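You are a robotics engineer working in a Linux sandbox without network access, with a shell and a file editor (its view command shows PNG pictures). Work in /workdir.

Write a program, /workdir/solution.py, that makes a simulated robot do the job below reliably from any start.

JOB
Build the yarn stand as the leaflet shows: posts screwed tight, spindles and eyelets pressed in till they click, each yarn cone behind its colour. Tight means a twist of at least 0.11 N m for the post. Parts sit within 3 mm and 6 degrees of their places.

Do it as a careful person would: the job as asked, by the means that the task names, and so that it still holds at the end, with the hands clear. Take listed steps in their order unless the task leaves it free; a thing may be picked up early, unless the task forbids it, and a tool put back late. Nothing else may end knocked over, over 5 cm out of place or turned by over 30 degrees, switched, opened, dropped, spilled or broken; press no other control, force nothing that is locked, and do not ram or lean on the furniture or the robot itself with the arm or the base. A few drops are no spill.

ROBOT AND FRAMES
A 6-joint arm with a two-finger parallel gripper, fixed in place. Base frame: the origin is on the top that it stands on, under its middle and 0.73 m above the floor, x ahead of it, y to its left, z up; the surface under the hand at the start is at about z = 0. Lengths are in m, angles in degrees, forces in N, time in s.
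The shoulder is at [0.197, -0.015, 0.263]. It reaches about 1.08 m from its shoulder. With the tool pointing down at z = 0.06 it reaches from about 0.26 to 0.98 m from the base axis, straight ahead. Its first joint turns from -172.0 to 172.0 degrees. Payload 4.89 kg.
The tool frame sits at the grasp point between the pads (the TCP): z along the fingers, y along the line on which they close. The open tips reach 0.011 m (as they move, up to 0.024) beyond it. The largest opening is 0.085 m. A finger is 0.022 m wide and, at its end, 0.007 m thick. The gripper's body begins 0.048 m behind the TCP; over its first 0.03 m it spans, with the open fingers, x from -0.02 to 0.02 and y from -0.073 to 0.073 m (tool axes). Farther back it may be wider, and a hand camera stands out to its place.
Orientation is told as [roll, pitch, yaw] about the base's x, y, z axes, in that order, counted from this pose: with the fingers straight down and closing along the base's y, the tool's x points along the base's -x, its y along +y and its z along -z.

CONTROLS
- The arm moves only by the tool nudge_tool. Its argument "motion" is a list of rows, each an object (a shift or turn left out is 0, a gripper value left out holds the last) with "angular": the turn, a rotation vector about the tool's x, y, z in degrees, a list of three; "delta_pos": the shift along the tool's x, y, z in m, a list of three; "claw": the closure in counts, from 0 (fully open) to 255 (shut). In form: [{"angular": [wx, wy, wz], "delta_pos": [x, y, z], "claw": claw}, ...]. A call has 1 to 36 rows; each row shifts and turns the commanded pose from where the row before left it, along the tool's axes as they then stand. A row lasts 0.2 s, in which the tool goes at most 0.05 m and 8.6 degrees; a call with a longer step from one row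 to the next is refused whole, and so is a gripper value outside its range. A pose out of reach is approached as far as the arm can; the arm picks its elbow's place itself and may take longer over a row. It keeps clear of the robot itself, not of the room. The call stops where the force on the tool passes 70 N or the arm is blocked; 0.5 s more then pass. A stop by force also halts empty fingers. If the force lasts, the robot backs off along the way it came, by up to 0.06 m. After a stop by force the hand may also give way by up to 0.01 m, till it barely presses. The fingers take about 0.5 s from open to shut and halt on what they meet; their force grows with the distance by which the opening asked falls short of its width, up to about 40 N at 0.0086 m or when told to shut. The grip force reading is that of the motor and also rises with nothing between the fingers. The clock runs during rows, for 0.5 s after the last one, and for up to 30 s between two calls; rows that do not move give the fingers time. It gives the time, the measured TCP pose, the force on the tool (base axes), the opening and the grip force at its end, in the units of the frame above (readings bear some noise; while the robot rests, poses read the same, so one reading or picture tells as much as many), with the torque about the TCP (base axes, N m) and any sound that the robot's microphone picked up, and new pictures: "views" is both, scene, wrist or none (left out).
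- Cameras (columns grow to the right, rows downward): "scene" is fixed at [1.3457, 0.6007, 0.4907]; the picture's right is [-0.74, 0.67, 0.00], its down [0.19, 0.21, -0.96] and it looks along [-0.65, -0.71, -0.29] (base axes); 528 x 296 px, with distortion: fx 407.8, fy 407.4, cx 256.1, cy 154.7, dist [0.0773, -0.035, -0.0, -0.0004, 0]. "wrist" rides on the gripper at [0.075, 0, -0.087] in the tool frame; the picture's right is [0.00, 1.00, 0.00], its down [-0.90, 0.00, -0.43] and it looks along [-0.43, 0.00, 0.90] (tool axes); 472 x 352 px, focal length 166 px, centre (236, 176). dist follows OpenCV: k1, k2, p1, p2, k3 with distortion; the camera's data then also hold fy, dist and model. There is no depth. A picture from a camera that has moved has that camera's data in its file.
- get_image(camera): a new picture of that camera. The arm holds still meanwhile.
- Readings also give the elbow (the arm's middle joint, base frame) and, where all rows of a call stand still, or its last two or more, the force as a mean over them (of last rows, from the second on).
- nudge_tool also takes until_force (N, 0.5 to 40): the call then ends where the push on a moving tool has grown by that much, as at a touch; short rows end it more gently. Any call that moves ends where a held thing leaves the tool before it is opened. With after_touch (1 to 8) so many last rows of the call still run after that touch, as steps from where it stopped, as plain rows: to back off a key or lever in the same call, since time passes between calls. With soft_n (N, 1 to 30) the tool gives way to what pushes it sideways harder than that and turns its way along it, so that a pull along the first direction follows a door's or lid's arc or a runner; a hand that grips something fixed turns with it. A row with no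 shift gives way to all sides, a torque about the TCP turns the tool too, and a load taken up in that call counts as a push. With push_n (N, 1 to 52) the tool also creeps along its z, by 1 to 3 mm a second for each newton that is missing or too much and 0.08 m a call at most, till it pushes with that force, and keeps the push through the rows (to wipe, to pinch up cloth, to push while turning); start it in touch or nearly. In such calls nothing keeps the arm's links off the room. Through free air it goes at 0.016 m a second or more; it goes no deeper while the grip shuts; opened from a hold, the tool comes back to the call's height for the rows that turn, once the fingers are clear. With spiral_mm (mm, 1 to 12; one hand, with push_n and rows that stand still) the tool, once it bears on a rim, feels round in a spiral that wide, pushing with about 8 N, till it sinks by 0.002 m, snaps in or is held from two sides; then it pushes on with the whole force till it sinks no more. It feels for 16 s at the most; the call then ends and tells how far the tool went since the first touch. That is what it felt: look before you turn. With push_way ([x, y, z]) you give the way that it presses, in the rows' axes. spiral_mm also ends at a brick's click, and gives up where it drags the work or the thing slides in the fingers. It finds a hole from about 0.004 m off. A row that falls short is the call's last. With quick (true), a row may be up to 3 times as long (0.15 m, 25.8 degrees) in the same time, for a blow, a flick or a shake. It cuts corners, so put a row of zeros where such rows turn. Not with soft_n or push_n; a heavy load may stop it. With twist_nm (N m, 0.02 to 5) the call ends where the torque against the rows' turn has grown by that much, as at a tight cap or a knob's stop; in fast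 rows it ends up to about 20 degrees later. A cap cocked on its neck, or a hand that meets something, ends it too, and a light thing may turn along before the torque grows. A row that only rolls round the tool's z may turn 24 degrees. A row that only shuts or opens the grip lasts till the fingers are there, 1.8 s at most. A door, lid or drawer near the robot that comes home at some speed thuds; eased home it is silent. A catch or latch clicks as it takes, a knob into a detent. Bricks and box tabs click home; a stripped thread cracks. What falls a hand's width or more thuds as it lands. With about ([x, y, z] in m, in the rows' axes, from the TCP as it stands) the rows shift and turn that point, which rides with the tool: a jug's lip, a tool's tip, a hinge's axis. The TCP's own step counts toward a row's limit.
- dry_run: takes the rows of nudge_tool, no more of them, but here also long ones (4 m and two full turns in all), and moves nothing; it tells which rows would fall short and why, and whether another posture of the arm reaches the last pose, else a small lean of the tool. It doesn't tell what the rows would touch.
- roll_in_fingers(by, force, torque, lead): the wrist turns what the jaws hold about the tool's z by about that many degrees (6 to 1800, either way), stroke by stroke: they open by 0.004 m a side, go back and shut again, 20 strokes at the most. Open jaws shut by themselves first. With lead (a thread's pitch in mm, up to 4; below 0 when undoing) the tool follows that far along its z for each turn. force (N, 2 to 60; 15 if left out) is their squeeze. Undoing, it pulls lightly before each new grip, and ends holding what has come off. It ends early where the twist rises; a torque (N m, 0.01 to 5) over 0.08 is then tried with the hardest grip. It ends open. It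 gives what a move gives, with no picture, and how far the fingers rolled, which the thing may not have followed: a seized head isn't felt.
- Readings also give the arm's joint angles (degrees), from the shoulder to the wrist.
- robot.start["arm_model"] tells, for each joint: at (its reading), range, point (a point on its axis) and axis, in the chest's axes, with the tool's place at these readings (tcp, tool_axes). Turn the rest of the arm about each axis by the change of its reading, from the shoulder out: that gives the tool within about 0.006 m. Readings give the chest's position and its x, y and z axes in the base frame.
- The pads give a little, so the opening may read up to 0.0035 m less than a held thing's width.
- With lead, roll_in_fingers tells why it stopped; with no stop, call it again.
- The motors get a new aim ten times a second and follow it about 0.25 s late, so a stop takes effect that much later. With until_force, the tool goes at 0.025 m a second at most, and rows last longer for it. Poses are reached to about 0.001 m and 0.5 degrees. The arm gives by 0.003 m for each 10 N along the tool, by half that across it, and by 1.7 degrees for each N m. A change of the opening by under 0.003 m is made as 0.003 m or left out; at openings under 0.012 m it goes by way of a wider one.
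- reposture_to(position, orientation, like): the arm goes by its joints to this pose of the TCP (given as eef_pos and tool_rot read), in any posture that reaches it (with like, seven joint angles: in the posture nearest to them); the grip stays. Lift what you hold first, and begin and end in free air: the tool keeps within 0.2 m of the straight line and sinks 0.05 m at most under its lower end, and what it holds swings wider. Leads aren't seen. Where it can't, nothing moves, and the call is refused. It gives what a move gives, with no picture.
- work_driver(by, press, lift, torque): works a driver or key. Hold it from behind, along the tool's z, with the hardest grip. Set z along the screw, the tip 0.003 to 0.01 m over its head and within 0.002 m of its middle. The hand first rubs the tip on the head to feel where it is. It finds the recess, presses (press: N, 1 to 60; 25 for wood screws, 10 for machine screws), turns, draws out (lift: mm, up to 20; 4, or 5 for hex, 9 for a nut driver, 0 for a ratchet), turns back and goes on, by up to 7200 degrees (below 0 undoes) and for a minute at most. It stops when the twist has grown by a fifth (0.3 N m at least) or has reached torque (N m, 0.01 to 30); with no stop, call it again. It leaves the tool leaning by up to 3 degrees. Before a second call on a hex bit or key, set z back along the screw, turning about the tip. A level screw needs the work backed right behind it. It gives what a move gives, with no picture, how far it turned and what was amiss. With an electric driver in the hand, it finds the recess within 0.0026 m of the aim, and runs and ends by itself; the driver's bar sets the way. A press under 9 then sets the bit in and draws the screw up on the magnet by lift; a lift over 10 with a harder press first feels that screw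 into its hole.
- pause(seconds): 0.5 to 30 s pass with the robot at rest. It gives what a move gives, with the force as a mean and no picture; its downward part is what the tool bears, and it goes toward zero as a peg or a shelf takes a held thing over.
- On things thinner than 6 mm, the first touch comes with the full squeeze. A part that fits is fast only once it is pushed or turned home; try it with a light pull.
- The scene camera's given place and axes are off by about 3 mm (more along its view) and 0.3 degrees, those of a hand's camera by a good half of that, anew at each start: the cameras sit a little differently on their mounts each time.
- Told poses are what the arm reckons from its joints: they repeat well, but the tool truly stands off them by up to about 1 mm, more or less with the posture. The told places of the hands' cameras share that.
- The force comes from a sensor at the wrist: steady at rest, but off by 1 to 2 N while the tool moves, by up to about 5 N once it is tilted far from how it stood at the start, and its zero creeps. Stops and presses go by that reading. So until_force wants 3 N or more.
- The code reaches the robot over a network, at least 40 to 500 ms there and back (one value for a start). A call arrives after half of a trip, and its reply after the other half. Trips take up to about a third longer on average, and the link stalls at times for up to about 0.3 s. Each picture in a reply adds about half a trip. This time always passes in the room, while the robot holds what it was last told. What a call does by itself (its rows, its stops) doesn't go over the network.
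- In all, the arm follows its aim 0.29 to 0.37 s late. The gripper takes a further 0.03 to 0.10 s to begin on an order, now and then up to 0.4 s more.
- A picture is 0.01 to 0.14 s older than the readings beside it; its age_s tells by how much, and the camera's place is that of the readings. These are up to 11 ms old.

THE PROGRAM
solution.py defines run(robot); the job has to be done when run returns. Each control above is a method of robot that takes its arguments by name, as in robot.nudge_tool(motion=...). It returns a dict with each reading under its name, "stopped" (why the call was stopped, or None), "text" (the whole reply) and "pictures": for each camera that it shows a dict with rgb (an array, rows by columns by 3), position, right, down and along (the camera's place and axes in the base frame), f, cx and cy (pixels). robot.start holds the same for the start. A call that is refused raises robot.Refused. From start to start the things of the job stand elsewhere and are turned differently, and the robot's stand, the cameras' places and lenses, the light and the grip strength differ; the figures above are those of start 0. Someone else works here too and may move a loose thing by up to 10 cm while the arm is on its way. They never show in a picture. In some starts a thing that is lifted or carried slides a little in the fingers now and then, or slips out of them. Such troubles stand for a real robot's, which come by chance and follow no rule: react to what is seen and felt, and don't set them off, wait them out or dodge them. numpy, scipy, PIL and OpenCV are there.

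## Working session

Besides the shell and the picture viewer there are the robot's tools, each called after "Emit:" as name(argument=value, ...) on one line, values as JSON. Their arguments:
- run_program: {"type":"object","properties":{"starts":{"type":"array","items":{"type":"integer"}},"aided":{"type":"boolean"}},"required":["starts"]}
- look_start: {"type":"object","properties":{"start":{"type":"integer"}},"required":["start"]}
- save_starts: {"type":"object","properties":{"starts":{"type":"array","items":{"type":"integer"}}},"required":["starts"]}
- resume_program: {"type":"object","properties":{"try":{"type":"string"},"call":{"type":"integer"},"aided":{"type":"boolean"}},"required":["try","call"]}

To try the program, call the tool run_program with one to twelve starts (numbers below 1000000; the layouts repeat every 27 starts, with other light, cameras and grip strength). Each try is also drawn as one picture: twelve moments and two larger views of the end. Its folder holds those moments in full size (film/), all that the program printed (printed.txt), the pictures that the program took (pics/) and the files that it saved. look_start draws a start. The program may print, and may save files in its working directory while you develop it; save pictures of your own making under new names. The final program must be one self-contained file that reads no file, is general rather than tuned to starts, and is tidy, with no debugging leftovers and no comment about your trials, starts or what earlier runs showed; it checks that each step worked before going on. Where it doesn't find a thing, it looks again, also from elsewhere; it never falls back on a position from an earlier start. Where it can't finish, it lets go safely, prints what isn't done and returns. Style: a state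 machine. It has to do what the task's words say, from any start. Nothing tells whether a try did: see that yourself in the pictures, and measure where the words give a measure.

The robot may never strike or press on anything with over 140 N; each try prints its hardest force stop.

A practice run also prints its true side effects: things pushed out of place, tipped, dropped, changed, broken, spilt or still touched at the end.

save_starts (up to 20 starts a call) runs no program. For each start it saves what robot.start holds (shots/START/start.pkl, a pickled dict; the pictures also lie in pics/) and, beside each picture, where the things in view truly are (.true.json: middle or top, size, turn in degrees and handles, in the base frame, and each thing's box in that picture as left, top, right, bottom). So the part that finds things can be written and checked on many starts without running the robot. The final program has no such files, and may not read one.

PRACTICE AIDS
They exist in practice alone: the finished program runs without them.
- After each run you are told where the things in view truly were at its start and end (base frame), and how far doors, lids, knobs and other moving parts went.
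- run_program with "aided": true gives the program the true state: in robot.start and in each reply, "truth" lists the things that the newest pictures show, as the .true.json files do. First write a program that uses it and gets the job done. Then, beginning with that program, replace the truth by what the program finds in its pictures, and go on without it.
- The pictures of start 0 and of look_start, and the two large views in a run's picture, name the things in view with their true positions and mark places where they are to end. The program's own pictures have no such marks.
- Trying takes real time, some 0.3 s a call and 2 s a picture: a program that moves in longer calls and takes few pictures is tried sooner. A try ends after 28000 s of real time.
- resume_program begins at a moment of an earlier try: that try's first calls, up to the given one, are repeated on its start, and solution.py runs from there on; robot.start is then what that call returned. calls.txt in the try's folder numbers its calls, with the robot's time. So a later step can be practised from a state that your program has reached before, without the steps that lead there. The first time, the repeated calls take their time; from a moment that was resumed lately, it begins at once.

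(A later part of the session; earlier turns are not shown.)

Emit:
run_program(starts=[0,1,4,17,9,22,23,3,5,13,16,24], aided=true)

```text
start 0: the program ran to its end; ended at 413 s after 269 calls; force stops 0; side effects: none; picture: runs/019_start0/film.png
truly, at the start (base frame, m): cone holder middle [0.254, -0.407, 0.027], turned -146.0 degrees; yarn cone middle [0.865, -0.392, 0.051], turned -180.0 degrees; cone holder middle [0.058, -0.396, 0.019], turned 51.0 degrees; yarn cone middle [0.78, -0.292, 0.051], turned -180.0 degrees; cone holder middle [0.259, -0.544, 0.019], turned 170.0 degrees; yarn cone middle [0.78, -0.392, 0.051], turned -180.0 degrees; cone holder middle [0.176, -0.277, 0.027], turned 94.0 degrees; yarn cone middle [0.865, -0.292, 0.051], turned -180.0 degrees; guide bar middle [0.535, -0.207, 0.015], turned -180.0 degrees; post middle [0.69, -0.437, 0.095], turned -180.0 degrees; post middle [0.62, -0.437, 0.095], turned -180.0 degrees; cone spindle middle [0.295, -0.222, 0.057], turned -180.0 degrees; cone spindle middle [0.295, -0.292, 0.057], turned -180.0 degrees; cone spindle middle [0.235, -0.222, 0.057], turned -180.0 degrees; cone spindle middle [0.235, -0.292, 0.057], turned -180.0 degrees; eyelet middle [0.885, -0.21, 0.02], turned -180.0 degrees
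truly, at the end (base frame, m): cone holder middle [0.254, -0.407, 0.027], turned -146.0 degrees; yarn cone middle [0.865, -0.392, 0.051], turned -180.0 degrees; cone holder middle [0.058, -0.396, 0.019], turned 51.0 degrees; yarn cone middle [0.78, -0.292, 0.051], turned -180.0 degrees; cone holder middle [0.259, -0.544, 0.019], turned 170.0 degrees; yarn cone middle [0.78, -0.392, 0.051], turned -180.0 degrees; cone holder middle [0.176, -0.277, 0.027], turned 94.0 degrees; yarn cone middle [0.865, -0.292, 0.051], turned -180.0 degrees; guide bar middle [0.542, -0.33, 0.177], turned -180.0 degrees; post middle [0.373, -0.33, 0.105], turned 166.0 degrees; post middle [0.709, -0.329, 0.105], turned -163.0 degrees; cone spindle middle [0.295, -0.222, 0.057], turned -180.0 degrees; cone spindle middle [0.295, -0.292, 0.057], turned -180.0 degrees; cone spindle middle [0.235, -0.222, 0.057], turned -180.0 degrees; cone spindle middle [0.235, -0.292, 0.057], turned -180.0 degrees; eyelet middle [0.437, -0.33, 0.185], turned 141.0 degrees
The yarn stand is built.

start 1: the program ran to its end; ended at 409 s after 268 calls; force stops 0; side effects: none; picture: runs/019_start1/film.png
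truly, at the start (base frame, m): cone holder middle [0.398, -0.115, 0.027], turned 112.0 degrees; yarn cone middle [0.965, -0.342, 0.051], turned -180.0 degrees; cone holder middle [0.227, -0.378, 0.019], turned -134.0 degrees; yarn cone middle [0.88, -0.242, 0.051], turned -180.0 degrees; cone holder middle [0.312, -0.532, 0.019], turned 88.0 degrees; yarn cone middle [0.88, -0.342, 0.051], turned -180.0 degrees; cone holder middle [0.33, -0.328, 0.027], turned -109.0 degrees; yarn cone middle [0.965, -0.242, 0.051], turned -180.0 degrees; guide bar middle [0.635, -0.157, 0.015], turned -180.0 degrees; post middle [0.79, -0.387, 0.095], turned -180.0 degrees; post middle [0.72, -0.387, 0.095], turned -180.0 degrees; cone spindle middle [0.395, -0.172, 0.057], turned -180.0 degrees; cone spindle middle [0.395, -0.242, 0.057], turned -180.0 degrees; cone spindle middle [0.335, -0.172, 0.057], turned -180.0 degrees; cone spindle middle [0.335, -0.242, 0.057], turned -180.0 degrees; eyelet middle [0.985, -0.16, 0.02], turned -180.0 degrees
truly, at the end (base frame, m): cone holder middle [0.398, -0.115, 0.027], turned 112.0 degrees; yarn cone middle [0.965, -0.342, 0.051], turned -180.0 degrees; cone holder middle [0.227, -0.378, 0.019], turned -134.0 degrees; yarn cone middle [0.88, -0.242, 0.051], turned -180.0 degrees; cone holder middle [0.312, -0.532, 0.019], turned 88.0 degrees; yarn cone middle [0.88, -0.342, 0.051], turned -180.0 degrees; cone holder middle [0.33, -0.328, 0.027], turned -109.0 degrees; yarn cone middle [0.965, -0.242, 0.051], turned -180.0 degrees; guide bar middle [0.641, -0.281, 0.177], turned -180.0 degrees; post middle [0.472, -0.282, 0.105], turned -179.0 degrees; post middle [0.808, -0.279, 0.105], turned -163.0 degrees; cone spindle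 middle [0.395, -0.172, 0.057], turned -180.0 degrees; cone spindle middle [0.395, -0.242, 0.057], turned -180.0 degrees; cone spindle middle [0.335, -0.172, 0.057], turned -180.0 degrees; cone spindle middle [0.335, -0.242, 0.057], turned -180.0 degrees; eyelet middle [0.536, -0.282, 0.185], turned 141.0 degrees
The yarn stand is built.

start 4: the program ran to its end; ended at 922 s after 493 calls; force stops 0; side effects: none; picture: runs/019_start4/film.png
truly, at the start (base frame, m): cone holder middle [0.492, -0.135, 0.024], turned -81.0 degrees; yarn cone middle [0.723, -0.712, 0.051], turned 135.0 degrees; cone holder middle [0.145, -0.45, 0.019], turned -161.0 degrees; yarn cone middle [0.734, -0.581, 0.051], turned 135.0 degrees; cone holder middle [0.346, -0.395, 0.027], turned -63.0 degrees; yarn cone middle [0.663, -0.652, 0.051], turned 135.0 degrees; cone holder middle [0.303, -0.162, 0.027], turned -11.0 degrees; yarn cone middle [0.794, -0.641, 0.051], turned 135.0 degrees; guide bar middle [0.633, -0.342, 0.015], turned 133.0 degrees; post middle [0.568, -0.62, 0.095], turned 135.0 degrees; post middle [0.518, -0.571, 0.095], turned 135.0 degrees; cone spindle middle [0.441, -0.189, 0.057], turned 135.0 degrees; cone spindle middle [0.391, -0.238, 0.057], turned 135.0 degrees; cone spindle middle [0.398, -0.146, 0.057], turned 135.0 degrees; cone spindle middle [0.349, -0.196, 0.057], turned 135.0 degrees; eyelet middle [0.866, -0.598, 0.02], turned 135.0 degrees
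truly, at the end (base frame, m): cone holder middle [0.493, -0.136, 0.024], turned -81.0 degrees; yarn cone middle [0.724, -0.713, 0.051], turned 135.0 degrees; cone holder middle [0.145, -0.45, 0.019], turned -161.0 degrees; yarn cone middle [0.735, -0.582, 0.051], turned 135.0 degrees; cone holder middle [0.346, -0.396, 0.027], turned -63.0 degrees; yarn cone middle [0.664, -0.653, 0.051], turned 135.0 degrees; cone holder middle [0.304, -0.163, 0.027], turned -11.0 degrees; yarn cone middle [0.795, -0.642, 0.051], turned 135.0 degrees; guide bar middle [0.544, -0.447, 0.177], turned 136.0 degrees; post middle [0.424, -0.33, 0.105], turned 147.0 degrees; post middle [0.664, -0.565, 0.105], turned 147.0 degrees; cone spindle middle [0.441, -0.189, 0.057], turned 135.0 degrees; cone spindle middle [0.392, -0.239, 0.057], turned 135.0 degrees; cone spindle middle [0.399, -0.147, 0.057], turned 135.0 degrees; cone spindle middle [0.349, -0.197, 0.057], turned 135.0 degrees; eyelet middle [0.867, -0.598, 0.02], turned 135.0 degrees
   SKIPPED eyelet at -105 mm from the middle of the base
The yarn stand is built.

start 17: the program ran to its end; ended at 518 s after 297 calls; force stops 0; side effects: none; picture: runs/019_start17/film.png
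truly, at the start (base frame, m): cone holder middle [0.665, 0.03, 0.027], turned 125.0 degrees; yarn cone middle [0.853, 0.299, 0.051], turned -135.0 degrees; cone holder middle [0.274, -0.129, 0.023], turned 106.0 degrees; yarn cone middle [0.723, 0.31, 0.051], turned -135.0 degrees; cone holder middle [0.578, -0.292, 0.019], turned 42.0 degrees; yarn cone middle [0.793, 0.239, 0.051], turned -135.0 degrees; cone holder middle [0.357, -0.321, 0.019], turned 80.0 degrees; yarn cone middle [0.783, 0.37, 0.051], turned -135.0 degrees; guide bar middle [0.289, 0.171, 0.007], turned -153.0 degrees; post middle [0.762, 0.144, 0.095], turned -135.0 degrees; post middle [0.712, 0.094, 0.095], turned -135.0 degrees; cone spindle middle [0.33, 0.016, 0.057], turned -135.0 degrees; cone spindle middle [0.38, -0.033, 0.057], turned -135.0 degrees; cone spindle middle [0.288, -0.026, 0.057], turned -135.0 degrees; cone spindle middle [0.337, -0.076, 0.057], turned -135.0 degrees; eyelet middle [0.739, 0.442, 0.02], turned -135.0 degrees
truly, at the end (base frame, m): cone holder middle [0.665, 0.03, 0.027], turned 125.0 degrees; yarn cone middle [0.854, 0.299, 0.051], turned -135.0 degrees; cone holder middle [0.274, -0.129, 0.023], turned 106.0 degrees; yarn cone middle [0.723, 0.31, 0.051], turned -135.0 degrees; cone holder middle [0.578, -0.292, 0.019], turned 42.0 degrees; yarn cone middle [0.794, 0.239, 0.051], turned -135.0 degrees; cone holder middle [0.357, -0.321, 0.019], turned 80.0 degrees; yarn cone middle [0.783, 0.37, 0.051], turned -135.0 degrees; guide bar middle [0.579, 0.113, 0.177], turned -135.0 degrees; post middle [0.461, -0.005, 0.105], turned -166.0 degrees; post middle [0.699, 0.232, 0.105], turned -111.0 degrees; cone spindle middle [0.33, 0.016, 0.057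], turned -135.0 degrees; cone spindle middle [0.38, -0.033, 0.057], turned -135.0 degrees; cone spindle middle [0.288, -0.026, 0.057], turned -135.0 degrees; cone spindle middle [0.338, -0.076, 0.057], turned -135.0 degrees; eyelet middle [0.505, 0.039, 0.185], turned 180.0 degrees
The yarn stand is built.

start 9: the program ran to its end; ended at 526 s after 291 calls; force stops 0; side effects: none; picture: runs/019_start9/film.png
truly, at the start (base frame, m): cone holder middle [0.286, -0.381, 0.027], turned -164.0 degrees; yarn cone middle [0.865, -0.342, 0.051], turned -180.0 degrees; cone holder middle [0.102, -0.246, 0.019], turned 67.0 degrees; yarn cone middle [0.78, -0.242, 0.051], turned -180.0 degrees; cone holder middle [0.564, -0.406, 0.027], turned 6.0 degrees; yarn cone middle [0.78, -0.342, 0.051], turned -180.0 degrees; cone holder middle [0.24, -0.491, 0.019], turned -97.0 degrees; yarn cone middle [0.865, -0.242, 0.051], turned -180.0 degrees; guide bar middle [0.513, -0.143, 0.015], turned -12.0 degrees; post middle [0.69, -0.387, 0.095], turned -180.0 degrees; post middle [0.62, -0.387, 0.095], turned -180.0 degrees; cone spindle middle [0.295, -0.172, 0.057], turned -180.0 degrees; cone spindle middle [0.295, -0.242, 0.057], turned -180.0 degrees; cone spindle middle [0.235, -0.172, 0.057], turned -180.0 degrees; cone spindle middle [0.235, -0.242, 0.057], turned -180.0 degrees; eyelet middle [0.885, -0.16, 0.02], turned -180.0 degrees
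truly, at the end (base frame, m): cone holder middle [0.286, -0.381, 0.027], turned -164.0 degrees; yarn cone middle [0.865, -0.342, 0.051], turned -180.0 degrees; cone holder middle [0.102, -0.246, 0.019], turned 67.0 degrees; yarn cone middle [0.801, -0.224, 0.051], turned 179.0 degrees; cone holder middle [0.564, -0.406, 0.027], turned 6.0 degrees; yarn cone middle [0.78, -0.342, 0.051], turned -180.0 degrees; cone holder middle [0.24, -0.491, 0.019], turned -97.0 degrees; yarn cone middle [0.865, -0.242, 0.051], turned -180.0 degrees; guide bar middle [0.502, -0.187, 0.015], turned 4.0 degrees; post middle [0.371, -0.28, 0.105], turned 167.0 degrees; post middle [0.707, -0.28, 0.105], turned -163.0 degrees; cone spindle middle [0.295, -0.172, 0.057], turned -180.0 degrees; cone spindle middle [0.295, -0.242, 0.057], turned -180.0 degrees; cone spindle middle [0.235, -0.172, 0.057], turned -180.0 degrees; cone spindle middle [0.235, -0.242, 0.057], turned -180.0 degrees; eyelet middle [0.885, -0.16, 0.02], turned -180.0 degrees
   SKIPPED guide bar at +0 mm from the middle of the base
The yarn stand is built.

start 22: the program ran to its end; ended at 977 s after 595 calls; force stops 0; side effects: none; picture: runs/019_start22/film.png
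truly, at the start (base frame, m): cone holder middle [0.518, -0.399, 0.027], turned -89.0 degrees; yarn cone middle [0.965, -0.342, 0.051], turned -180.0 degrees; cone holder middle [0.408, -0.034, 0.019], turned 89.0 degrees; yarn cone middle [0.88, -0.242, 0.051], turned -180.0 degrees; cone holder middle [0.18, -0.344, 0.019], turned 92.0 degrees; yarn cone middle [0.88, -0.342, 0.051], turned -180.0 degrees; cone holder middle [0.346, -0.523, 0.019], turned -81.0 degrees; yarn cone middle [0.965, -0.242, 0.051], turned -180.0 degrees; guide bar middle [0.635, -0.157, 0.015], turned -180.0 degrees; post middle [0.79, -0.387, 0.095], turned -180.0 degrees; post middle [0.72, -0.387, 0.095], turned -180.0 degrees; cone spindle middle [0.395, -0.172, 0.057], turned -180.0 degrees; cone spindle middle [0.395, -0.242, 0.057], turned -180.0 degrees; cone spindle middle [0.335, -0.172, 0.057], turned -180.0 degrees; cone spindle middle [0.335, -0.242, 0.057], turned -180.0 degrees; eyelet middle [0.985, -0.16, 0.02], turned -180.0 degrees
truly, at the end (base frame, m): cone holder middle [0.52, -0.4, 0.027], turned -89.0 degrees; yarn cone middle [0.967, -0.343, 0.051], turned -180.0 degrees; cone holder middle [0.408, -0.034, 0.019], turned 89.0 degrees; yarn cone middle [0.882, -0.243, 0.051], turned -180.0 degrees; cone holder middle [0.18, -0.344, 0.019], turned 92.0 degrees; yarn cone middle [0.882, -0.343, 0.051], turned -180.0 degrees; cone holder middle [0.346, -0.523, 0.019], turned -81.0 degrees; yarn cone middle [0.967, -0.243, 0.051], turned -180.0 degrees; guide bar middle [0.645, -0.283, 0.177], turned -180.0 degrees; post middle [0.477, -0.283, 0.105], turned 176.0 degrees; post middle [0.813, -0.282, 0.105], turned -164.0 degrees; cone spindle middle [0.397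, -0.173, 0.057], turned -180.0 degrees; cone spindle middle [0.397, -0.243, 0.057], turned -180.0 degrees; cone spindle middle [0.337, -0.173, 0.057], turned -180.0 degrees; cone spindle middle [0.337, -0.243, 0.057], turned -180.0 degrees; eyelet middle [0.54, -0.284, 0.185], turned 140.0 degrees
The yarn stand is built.

start 23: the program ran to its end; ended at 671 s after 384 calls; force stops 0; side effects: none; picture: runs/019_start23/film.png
truly, at the start (base frame, m): yarn cone middle [0.815, -0.392, 0.051], turned -180.0 degrees; cone holder middle [0.396, -0.43, 0.027], turned -124.0 degrees; yarn cone middle [0.73, -0.292, 0.051], turned -180.0 degrees; cone holder middle [0.169, -0.421, 0.027], turned -80.0 degrees; yarn cone middle [0.73, -0.392, 0.051], turned -180.0 degrees; yarn cone middle [0.815, -0.292, 0.051], turned -180.0 degrees; guide bar middle [0.485, -0.207, 0.015], turned -180.0 degrees; post middle [0.64, -0.437, 0.095], turned -180.0 degrees; post middle [0.57, -0.437, 0.095], turned -180.0 degrees; cone spindle middle [0.245, -0.222, 0.057], turned -180.0 degrees; cone spindle middle [0.245, -0.292, 0.057], turned -180.0 degrees; cone spindle middle [0.185, -0.222, 0.057], turned -180.0 degrees; cone spindle middle [0.185, -0.292, 0.057], turned -180.0 degrees; eyelet middle [0.835, -0.21, 0.02], turned -180.0 degrees; eyelet middle [0.795, -0.21, 0.02], turned 180.0 degrees; eyelet middle [0.755, -0.21, 0.02], turned 180.0 degrees
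truly, at the end (base frame, m): cone holder middle [0.23, -0.561, 0.019], turned -29.0 degrees; yarn cone middle [0.815, -0.392, 0.051], turned -180.0 degrees; cone holder middle [0.396, -0.43, 0.027], turned -124.0 degrees; yarn cone middle [0.73, -0.292, 0.051], turned -180.0 degrees; cone holder middle [0.169, -0.421, 0.027], turned -80.0 degrees; yarn cone middle [0.73, -0.392, 0.051], turned -180.0 degrees; yarn cone middle [0.815, -0.292, 0.051], turned -180.0 degrees; guide bar middle [0.501, -0.288, 0.037], turned -176.0 degrees; post middle [0.321, -0.329, 0.105], turned 170.0 degrees; post middle [0.657, -0.329, 0.105], turned -164.0 degrees; cone spindle middle [0.245, -0.222, 0.057], turned -180.0 degrees; cone spindle middle [0.245, -0.292, 0.057], turned -180.0 degrees; cone spindle middle [0.185, -0.222, 0.057], turned -180.0 degrees; cone spindle middle [0.185, -0.292, 0.057], turned -180.0 degrees; eyelet middle [0.835, -0.21, 0.02], turned -180.0 degrees; eyelet middle [0.795, -0.21, 0.02], turned -180.0 degrees
   SKIPPED guide bar at +0 mm from the middle of the base
The yarn stand is built.

start 3: the program ran to its end; ended at 3874 s after 1546 calls; force stops 0; side effects: none; picture: runs/019_start3/film.png
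truly, at the start (base frame, m): cone holder middle [0.238, -0.416, 0.019], turned -124.0 degrees; yarn cone middle [0.965, -0.392, 0.051], turned 180.0 degrees; cone holder middle [0.482, -0.137, 0.019], turned 2.0 degrees; yarn cone middle [0.88, -0.292, 0.051], turned 180.0 degrees; cone holder middle [0.377, -0.551, 0.019], turned 106.0 degrees; yarn cone middle [0.88, -0.392, 0.051], turned 180.0 degrees; cone holder middle [0.385, -0.467, 0.027], turned -177.0 degrees; yarn cone middle [0.965, -0.292, 0.051], turned 180.0 degrees; guide bar middle [0.635, -0.207, 0.015], turned 180.0 degrees; post middle [0.79, -0.437, 0.095], turned 180.0 degrees; post middle [0.72, -0.437, 0.095], turned 180.0 degrees; cone spindle middle [0.395, -0.222, 0.057], turned 180.0 degrees; cone spindle middle [0.395, -0.292, 0.057], turned 180.0 degrees; cone spindle middle [0.335, -0.222, 0.057], turned 180.0 degrees; cone spindle middle [0.335, -0.292, 0.057], turned 180.0 degrees; eyelet middle [0.985, -0.21, 0.02], turned 180.0 degrees
truly, at the end (base frame, m): cone holder middle [0.606, -0.332, 0.049], turned -75.0 degrees; yarn cone middle [0.964, -0.37, 0.051], turned 173.0 degrees; cone holder middle [0.746, -0.331, 0.049], turned 52.0 degrees; yarn cone middle [0.675, -0.332, 0.081], turned -2.0 degrees; cone holder middle [0.676, -0.332, 0.049], turned 132.0 degrees; yarn cone middle [0.606, -0.333, 0.081], turned 95.0 degrees; cone holder middle [0.536, -0.331, 0.049], turned -163.0 degrees; yarn cone middle [0.536, -0.33, 0.081], turned 118.0 degrees; guide bar middle [0.641, -0.331, 0.177], turned -180.0 degrees; post middle [0.473, -0.331, 0.105], turned 178.0 degrees; post middle [0.809, -0.331, 0.105], turned -165.0 degrees; cone spindle middle [0.746, -0.331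, 0.065], turned -110.0 degrees; eyelet middle [0.536, -0.331, 0.185], turned 105.0 degrees; eyelet middle [0.606, -0.331, 0.185], turned 176.0 degrees; eyelet middle [0.676, -0.331, 0.185], turned 22.0 degrees; eyelet middle [0.746, -0.331, 0.185], turned 179.0 degrees
   SKIPPED white yarn cone at +105 mm from the middle of the base
The yarn stand is built.

start 5: the program ran to its end; ended at 2320 s after 1140 calls; force stops 0; side effects: ys cone1 was dropped, not set down; ys cone4 was dropped, not set down; ys cone3 was dropped, not set down; ys cone2 was dropped, not set down; picture: runs/019_start5/film.png
truly, at the start (base frame, m): cone holder middle [0.29, -0.268, 0.027], turned 78.0 degrees; yarn cone middle [0.965, -0.392, 0.051], turned -180.0 degrees; cone holder middle [0.215, -0.525, 0.019], turned -48.0 degrees; yarn cone middle [0.88, -0.292, 0.051], turned -180.0 degrees; cone holder middle [0.297, -0.543, 0.019], turned 51.0 degrees; yarn cone middle [0.88, -0.392, 0.051], turned -180.0 degrees; cone holder middle [0.314, -0.403, 0.027], turned 111.0 degrees; yarn cone middle [0.965, -0.292, 0.051], turned -180.0 degrees; guide bar middle [0.8, -0.133, 0.012], turned -171.0 degrees; post middle [0.79, -0.437, 0.095], turned -180.0 degrees; post middle [0.72, -0.437, 0.095], turned -180.0 degrees; cone spindle middle [0.395, -0.222, 0.057], turned -180.0 degrees; cone spindle middle [0.395, -0.292, 0.057], turned -180.0 degrees; cone spindle middle [0.335, -0.222, 0.057], turned -180.0 degrees; cone spindle middle [0.335, -0.292, 0.057], turned -180.0 degrees; eyelet middle [0.985, -0.21, 0.02], turned -180.0 degrees
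truly, at the end (base frame, m): cone holder middle [0.536, -0.329, 0.049], turned -49.0 degrees; yarn cone middle [0.745, -0.328, 0.081], turned 170.0 degrees; yarn cone middle [0.674, -0.328, 0.081], turned 107.0 degrees; yarn cone middle [0.605, -0.327, 0.081], turned 176.0 degrees; cone holder middle [0.746, -0.328, 0.049], turned 163.0 degrees; yarn cone middle [1.041, -0.296, 0.026], turned -52.0 degrees; guide bar middle [0.641, -0.325, 0.186], turned 179.0 degrees; post middle [0.473, -0.329, 0.105], turned 176.0 degrees; post middle [0.809, -0.328, 0.105], turned -165.0 degrees; cone spindle middle [0.536, -0.329, 0.065], turned 140.0 degrees; eyelet middle [0.985, -0.21, 0.02], turned -180.0 degrees; eyelet middle [0.945, -0.21, 0.02], turned -180.0 degrees; eyelet middle [0.905, -0.21, 0.02], turned -180.0 degrees; eyelet middle [0.865, -0.209, 0.02], turned -180.0 degrees; thread reel middle [0.06, -0.227, 0.021], turned 180.0 degrees; stand base middle [0.641, -0.317, 0.019], turned -180.0 degrees
   SKIPPED yellow yarn cone at -105 mm from the middle of the base
   SKIPPED guide bar at +0 mm from the middle of the base
The yarn stand is built.

start 13: the program ran to its end; ended at 2563 s after 1178 calls; force stops 0; side effects: ys cone1 was dropped, not set down; ys cone4 was dropped, not set down; ys cone2 was dropped, not set down; ys cone3 was dropped, not set down; picture: runs/019_start13/film.png
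truly, at the start (base frame, m): cone holder middle [0.244, -0.559, 0.019], turned 150.0 degrees; yarn cone middle [0.865, -0.392, 0.051], turned -180.0 degrees; cone holder middle [0.309, -0.434, 0.027], turned 172.0 degrees; yarn cone middle [0.78, -0.292, 0.051], turned -180.0 degrees; cone holder middle [0.384, -0.424, 0.027], turned -130.0 degrees; yarn cone middle [0.78, -0.392, 0.051], turned -180.0 degrees; cone holder middle [0.128, -0.261, 0.019], turned -54.0 degrees; yarn cone middle [0.865, -0.292, 0.051], turned -180.0 degrees; guide bar middle [0.535, -0.207, 0.015], turned -180.0 degrees; post middle [0.69, -0.437, 0.095], turned -180.0 degrees; post middle [0.62, -0.437, 0.095], turned -180.0 degrees; cone spindle middle [0.295, -0.222, 0.057], turned -180.0 degrees; cone spindle middle [0.295, -0.292, 0.057], turned -180.0 degrees; cone spindle middle [0.235, -0.222, 0.057], turned -180.0 degrees; cone spindle middle [0.235, -0.292, 0.057], turned -180.0 degrees; eyelet middle [0.885, -0.21, 0.02], turned -180.0 degrees
truly, at the end (base frame, m): cone holder middle [0.575, -0.332, 0.049], turned -160.0 degrees; yarn cone middle [0.65, -0.312, 0.121], turned 148.0 degrees; cone holder middle [0.436, -0.334, 0.049], turned -162.0 degrees; yarn cone middle [0.574, -0.331, 0.081], turned -168.0 degrees; cone holder middle [0.646, -0.331, 0.049], turned -96.0 degrees; yarn cone middle [0.506, -0.333, 0.081], turned 175.0 degrees; cone holder middle [0.506, -0.333, 0.049], turned -48.0 degrees; yarn cone middle [0.436, -0.334, 0.081], turned -105.0 degrees; guide bar middle [0.54, -0.333, 0.177], turned -179.0 degrees; post middle [0.373, -0.334, 0.105], turned 166.0 degrees; post middle [0.709, -0.331, 0.105], turned -165.0 degrees; eyelet middle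 [0.435, -0.334, 0.185], turned 71.0 degrees; eyelet middle [0.505, -0.333, 0.185], turned 172.0 degrees; eyelet middle [0.575, -0.332, 0.185], turned 178.0 degrees; eyelet middle [0.645, -0.332, 0.185], turned -178.0 degrees; stand base middle [0.541, -0.32, 0.019], turned -179.0 degrees
The yarn stand is built.

start 16: the program ran to its end; ended at 4474 s after 1737 calls; force stops 0; side effects: ys cone3 was dropped, not set down; ys cone4 was dropped, not set down; ys cone1 was dropped, not set down; ys cone2 was dropped, not set down; picture: runs/019_start16/film.png
truly, at the start (base frame, m): cone holder middle [0.374, -0.539, 0.019], turned 69.0 degrees; yarn cone middle [0.965, -0.342, 0.051], turned 180.0 degrees; cone holder middle [0.196, -0.162, 0.019], turned 98.0 degrees; yarn cone middle [0.88, -0.242, 0.051], turned 180.0 degrees; cone holder middle [0.366, -0.379, 0.027], turned 31.0 degrees; yarn cone middle [0.88, -0.342, 0.051], turned 180.0 degrees; cone holder middle [0.246, -0.359, 0.019], turned -84.0 degrees; yarn cone middle [0.965, -0.242, 0.051], turned 180.0 degrees; guide bar middle [0.635, -0.157, 0.015], turned 180.0 degrees; post middle [0.79, -0.387, 0.095], turned 180.0 degrees; post middle [0.72, -0.387, 0.095], turned 180.0 degrees; cone spindle middle [0.395, -0.172, 0.057], turned 180.0 degrees; cone spindle middle [0.395, -0.242, 0.057], turned 180.0 degrees; cone spindle middle [0.335, -0.172, 0.057], turned 180.0 degrees; cone spindle middle [0.335, -0.242, 0.057], turned 180.0 degrees; eyelet middle [0.985, -0.16, 0.02], turned 180.0 degrees
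truly, at the end (base frame, m): cone holder middle [0.535, -0.284, 0.049], turned -73.0 degrees; yarn cone middle [0.745, -0.283, 0.081], turned -126.0 degrees; cone holder middle [0.605, -0.283, 0.049], turned 94.0 degrees; yarn cone middle [0.673, -0.283, 0.081], turned 18.0 degrees; cone holder middle [0.744, -0.283, 0.049], turned 65.0 degrees; yarn cone middle [0.606, -0.283, 0.081], turned 104.0 degrees; cone holder middle [0.674, -0.283, 0.049], turned -7.0 degrees; yarn cone middle [0.536, -0.282, 0.081], turned -156.0 degrees; guide bar middle [0.639, -0.283, 0.177], turned -180.0 degrees; post middle [0.471, -0.283, 0.105], turned 176.0 degrees; post middle [0.807, -0.283, 0.105], turned -163.0 degrees; eyelet middle [0.604, -0.283, 0.185], turned 130.0 degrees; eyelet middle [0.709, -0.251, 0.04], turned -104.0 degrees; eyelet middle [0.674, -0.283, 0.185], turned 157.0 degrees; eyelet middle [0.744, -0.283, 0.185], turned 180.0 degrees; stand base middle [0.639, -0.271, 0.019], turned -180.0 degrees
   SKIPPED eyelet at -105 mm from the middle of the base
The yarn stand is built.

start 24: the program ran to its end; ended at 2832 s after 1563 calls; force stops 0; side effects: none; picture: runs/019_start24/film.png
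truly, at the start (base frame, m): cone holder middle [0.497, -0.44, 0.027], turned -144.0 degrees; yarn cone middle [0.965, -0.392, 0.051], turned -180.0 degrees; cone holder middle [0.282, -0.413, 0.027], turned 9.0 degrees; yarn cone middle [0.88, -0.292, 0.051], turned -180.0 degrees; cone holder middle [0.36, -0.59, 0.019], turned -174.0 degrees; yarn cone middle [0.88, -0.392, 0.051], turned -180.0 degrees; cone holder middle [0.228, -0.55, 0.019], turned 26.0 degrees; yarn cone middle [0.965, -0.292, 0.051], turned -180.0 degrees; guide bar middle [0.635, -0.207, 0.015], turned -180.0 degrees; post middle [0.79, -0.437, 0.095], turned -180.0 degrees; post middle [0.72, -0.437, 0.095], turned -180.0 degrees; cone spindle middle [0.395, -0.222, 0.057], turned -180.0 degrees; cone spindle middle [0.395, -0.292, 0.057], turned -180.0 degrees; cone spindle middle [0.335, -0.222, 0.057], turned -180.0 degrees; cone spindle middle [0.335, -0.292, 0.057], turned -180.0 degrees; eyelet middle [0.985, -0.21, 0.02], turned -180.0 degrees
truly, at the end (base frame, m): cone holder middle [0.745, -0.328, 0.049], turned -151.0 degrees; yarn cone middle [0.745, -0.328, 0.081], turned 176.0 degrees; cone holder middle [0.535, -0.329, 0.049], turned 49.0 degrees; yarn cone middle [0.676, -0.328, 0.081], turned 108.0 degrees; cone holder middle [0.675, -0.328, 0.049], turned -107.0 degrees; yarn cone middle [0.606, -0.329, 0.081], turned 110.0 degrees; cone holder middle [0.605, -0.328, 0.049], turned 71.0 degrees; yarn cone middle [0.534, -0.329, 0.081], turned 143.0 degrees; guide bar middle [0.64, -0.329, 0.177], turned -180.0 degrees; post middle [0.472, -0.329, 0.105], turned 177.0 degrees; post middle [0.808, -0.328, 0.105], turned -161.0 degrees; cone spindle middle [0.745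, -0.328, 0.065], turned -174.0 degrees; cone spindle middle [0.675, -0.329, 0.065], turned 128.0 degrees; eyelet middle [0.985, -0.21, 0.02], turned -180.0 degrees; eyelet middle [0.82, -0.212, 0.018], turned -146.0 degrees; eyelet middle [0.745, -0.328, 0.185], turned -180.0 degrees
   SKIPPED eyelet at +35 mm from the middle of the base
   SKIPPED eyelet at -35 mm from the middle of the base
   SKIPPED eyelet at -105 mm from the middle of the base
The yarn stand is built.
```

```bash
cd /workdir && cat dev/lg.sh && for s in 0 1 4 17 9 22 23 3 5 13 16 24; do echo "== $s"; grep -E "TROUBLE|ERROR|SKIPPED|LAY_OUT|TURN_OVER|FLUNG|SHOVE" runs/019_start$s/log.txt | cut -c1-90 | awk '{k=$0; sub(/^ *[0-9.]+ /,"",k); c[k]++; if(c[k]==1) o[++n]=k} END{for(i=1;i<=n;i++) if (o[i] !~ /FLUNG/) print c[o[i]] "x", o[i]}' ; done
```

```text
#!/bin/bash
# lg.sh run from_time to_time
awk -v a=$2 -v b=$3 '/^ *[0-9]+\.[0-9] [A-Z]/{t=$1} t>=a && t<=b' runs/$1/log.txt | grep -vE "line up|probe|press [0-9]|base base|hand |route|RETRY|NEXT_STEP|placing value|grasp miss|lowered|turned |INSERT|LOWER|CARRY" | awk '/ examine /{if(++k%3!=0)next} {print}' | sed -e 's/\[0. 0. 0. 0. 0. 0.\] //; s/ from the middle of the base//' | uniq | cut -c1-${4:-135}
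== 0
1x LAY_OUT 
1x    TROUBLE there is no room to turn the guide bar over
== 1
1x LAY_OUT 
1x    TROUBLE there is no room to turn the guide bar over
== 4
1x LAY_OUT 
1x    TROUBLE there is no room to turn the guide bar over
11x    TROUBLE the fingers met something on their way down
3x    TROUBLE the fingers did not close on the eyelet
1x    SKIPPED eyelet at -105 mm from the middle of the base
== 17
1x LAY_OUT 
1x    TROUBLE there is no room to turn the guide bar over
== 9
1x    TROUBLE the guide bar slipped out of the fingers
1x    TROUBLE the guide bar is not at its place
10x    TROUBLE the fingers met something on their way down
2x SHOVE 
2x    TROUBLE the guide bar is hemmed in
1x    SKIPPED guide bar at +0 mm from the middle of the base
== 22
3x    TROUBLE the guide bar slipped out of the fingers
2x    TROUBLE the guide bar is not at its place
5x LAY_OUT 
5x    TROUBLE there is no room to turn the guide bar over
== 23
3x    TROUBLE the guide bar slipped out of the fingers
3x    TROUBLE the guide bar is not at its place
8x LAY_OUT 
8x    TROUBLE there is no room to turn the guide bar over
1x    SKIPPED guide bar at +0 mm from the middle of the base
== 3
4x    TROUBLE the cone holder slipped out of the fingers
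4x    TROUBLE the yarn cone slipped out of the fingers
4x    TROUBLE no white yarn cone was found within reach
1x    SKIPPED white yarn cone at +105 mm from the middle of the base
1x    TROUBLE the fingers met something on their way down
4x    TROUBLE the eyelet slipped out of the fingers
== 5
4x    TROUBLE the cone holder slipped out of the fingers
4x    TROUBLE the yarn cone slipped out of the fingers
3x    TROUBLE no yellow yarn cone was found within reach
1x    SKIPPED yellow yarn cone at -105 mm from the middle of the base
1x    TROUBLE the guide bar is not at its place
4x SHOVE 
4x    TROUBLE the guide bar is hemmed in
3x    TROUBLE no loose guide bar was found within reach
1x    SKIPPED guide bar at +0 mm from the middle of the base
== 13
4x    TROUBLE the cone holder slipped out of the fingers
4x    TROUBLE the yarn cone slipped out of the fingers
4x    TROUBLE the eyelet slipped out of the fingers
== 16
4x    TROUBLE the cone holder slipped out of the fingers
4x    TROUBLE the yarn cone slipped out of the fingers
5x    TROUBLE the fingers did not close on the yarn cone
1x SHOVE 
1x    TROUBLE the yarn cone is hemmed in
3x    TROUBLE the fingers met something on their way down
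3x    TROUBLE the eyelet slipped out of the fingers
4x    TROUBLE no loose eyelet was found within reach
1x    SKIPPED eyelet at -105 mm from the middle of the base
== 24
4x    TROUBLE the cone holder slipped out of the fingers
5x    TROUBLE the yarn cone slipped out of the fingers
2x    TROUBLE the eyelet slipped out of the fingers
41x    TROUBLE there is no room to stand the eyelet up
1x    SKIPPED eyelet at +35 mm from the middle of the base
1x    SKIPPED eyelet at -35 mm from the middle of the base
1x    SKIPPED eyelet at -105 mm from the middle of the base
```

```bash
cd /workdir && grep -n -A14 "LAY_OUT" runs/019_start0/log.txt | cut -c1-420 | head -30; dev/lg.sh 019_start23 100 700 | head -70
```

```text
116: 252.1 LAY_OUT 
117-   lay out worth -0.0500 of 0
118-   TROUBLE there is no room to turn the guide bar over
119- 252.1 RETRY 
120-   in hand 0.83 0.00 0.00 0
121-   #24 hand guide bar q 0.83 [ 0.    0.13  0.23 -0.01  0.22 -0.02] err [ 0.25  0.06 -0.39]
122- 261.3 FIND guide bar at +0 mm from the middle of the base
123-   grasp value 0.0200 tilt 0 op 0.050 roll -38 span 0.400
124-   grasp value 0.0200 tilt 0 op 0.050 roll -38 span 0.400
125-   route 5+1 rows of 7, room 0.040 ends 0.012
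126-   route 5+1 rows of 7, room 0.040 ends 0.012
127-   #25 refit guide bar q 0.91 [ 0.49 -0.11  0.08  0.21 -0.02  0.  ] err [ 0.62 -0.62 -0.11]
128-   grasp value 0.0198 tilt 0 op 0.050 roll -38 span 0.401
129-   route 1+5 rows of 3, room 0.040 ends 0.012
130-   route 1+5 rows of 3, room 0.040 ends 0.012
 159.4 CHECK 
   #14 check post q 0.77 [-0.21  0.11  0.8   0.06  0.08 -0.  ] err [-0.5  -0.13  0.23]
 163.0 FIND post at -168 mm
   grasp value 0.0239 tilt 0 op 0.040 roll 62 span 0.629
   #15 refit post q 0.68 [-0.87  0.91  0.02  0.    0.    0.  ] err [-0.25 -0.26 -0.12]
 166.7 TAKE 
   #16 refit post q 0.77 [ 0.   -0.05 -0.09  0.    0.    0.  ] err [-0.3  -0.25 -0.21]
   gripped 0.0200 of 0.0200 42.7 [ 0.04 -0.26  0.28] [0.06 0.03 0.01]
 190.9 SCREW 
   total turn 1423
 269.1 CHECK 
   #19 check post q 0.76 [-0.21  0.13  0.54  0.    0.21  0.  ] err [ 0.08  0.21 -0.41]
 272.7 FIND guide bar at +0 mm
   grasp value 0.0166 tilt 0 op 0.050 roll -43 span 0.354
   #20 refit guide bar q 0.94 [-0.32  0.16 -0.49 -0.   -0.   -0.08] err [-0.24 -0.43 -0.46]
   grasp value 0.0182 tilt 0 op 0.050 roll -42 span 0.354
   #21 refit guide bar q 0.93 [-0.21  0.14  0.12  0.   -0.   -0.02] err [-0.45 -0.29 -0.34]
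 280.7 TAKE 
   #22 refit guide bar q 0.88 [ 0.11 -0.01  0.16 -0.    0.   -0.04] err [-0.33 -0.3  -0.18]
   gripped 0.0299 of 0.0300 43.0 [0.45 0.42 1.65] [ 0.06 -0.32  0.13]
   shades [0.19 0.16] [0.19 0.16]
   FLUNG after 13 of 11 at [ 488.79 -328.82  293.42]
   TROUBLE the guide bar slipped out of the fingers
 297.8 CHECK 
   #23 check guide bar q 0.17 [-0.33  0.12  2.52  0.11 -0.28  0.03] err [ -20.57 -134.91  164.36]
   #24 check guide bar q 0.17 [-0.48 -0.14  2.62 -0.01 -0.33  0.04] err [ -20.67 -134.76  164.46]
   #25 check guide bar q 0.17 [ 0.18 -0.02 -1.74 -0.1   0.74  0.09] err [ -21.06 -134.75  160.09]
   TROUBLE the guide bar is not at its place
 309.2 FIND guide bar at +0 mm
   found guide bar 0.80(0.510 -0.194) 0.66(0.579 -0.201) 0.61(0.440 -0.187)
   grasp value 0.0220 tilt 0 op 0.050 roll -34 span 0.371
   #32 refit guide bar q 0.81 [ 0.2   0.4  -0.77  0.   -0.   -0.14] err [-0.73 -0.35 -0.77]
   grasp value 0.0222 tilt 0 op 0.050 roll -34 span 0.371
   #33 refit guide bar q 0.82 [-0.17 -0.24 -1.07 -0.    0.    0.01] err [-0.53 -0.13 -1.84]
 341.9 TAKE 
   #34 refit guide bar q 0.78 [-0.06  0.48  2.03 -7.88 -0.38 -0.01] err [-0.6  -0.61  0.25]
   #35 refit guide bar q 0.73 [ 0.08 -0.21 -0.51  7.88  0.38  0.  ] err [-0.5   0.07 -0.29]
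   gripped 0.0299 of 0.0300 43.1 [ 0.24 -0.05  0.48] [ 0.   -0.04  0.01]
   shades [0.48 0.75 0.77] [0.19 0.16]
 354.1 LAY_OUT 
   lay out worth -0.0500 of 0
   TROUBLE there is no room to turn the guide bar over
 365.3 FIND guide bar at +0 mm
   grasp value 0.0222 tilt 0 op 0.050 roll -34 span 0.371
   #37 refit guide bar q 0.83 [-0.18 -0.37 -0.19  0.    0.23 -0.07] err [-0.11 -0.38 -0.88]
   grasp value 0.0222 tilt 0 op 0.050 roll -33 span 0.372
   #38 refit guide bar q 0.80 [-0.06  0.11 -1.2  -0.   -0.    0.02] err [-0.17 -0.27 -2.08]
 372.4 TAKE 
   #39 refit guide bar q 0.78 [-0.44 -0.    0.52 -0.   -0.   -0.06] err [-0.6  -0.23 -1.56]
   gripped 0.0299 of 0.0300 42.5 [ 0.29 -0.2   0.31] [0.06 0.21 0.  ]
   shades [0.48 0.75 0.77 0.45 0.51] [0.19 0.16]
 380.9 LAY_OUT 
   lay out worth -0.0500 of 0
   TROUBLE there is no room to turn the guide bar over
 392.1 FIND guide bar at +0 mm
   grasp value 0.0222 tilt 0 op 0.050 roll -33 span 0.373
   #41 refit guide bar q 0.84 [-0.39 -0.46  0.56  0.   -0.18 -0.17] err [-0.33 -0.03 -1.07]
   grasp value 0.0222 tilt 0 op 0.050 roll -33 span 0.372
   #42 refit guide bar q 0.80 [-0.1   0.16 -0.58 -0.   -0.    0.04] err [-0.41  0.14 -1.65]
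 399.2 TAKE 
   #43 refit guide bar q 0.77 [ 0.04  0.36  0.4  -0.   -0.   -0.02] err [-0.34  0.49 -1.25]
   gripped 0.0299 of 0.0300 42.3 [ 0.39 -0.03  0.31] [ 0.06  0.3  -0.04]
   shades [0.48 0.75 0.77 0.45 0.51 0.46 0.59] [0.19 0.16]
 407.5 LAY_OUT 
   lay out worth -0.0500 of 0
   TROUBLE there is no room to turn the guide bar over
 418.8 FIND guide bar at +0 mm
   grasp value 0.0222 tilt 0 op 0.050 roll -33 span 0.373
   #45 refit guide bar q 0.83 [-0.12 -0.41  0.7   0.1  -0.16 -0.07] err [ 0.34  0.08 -0.5 ]
   grasp value 0.0223 tilt 0 op 0.050 roll -33 span 0.372
```

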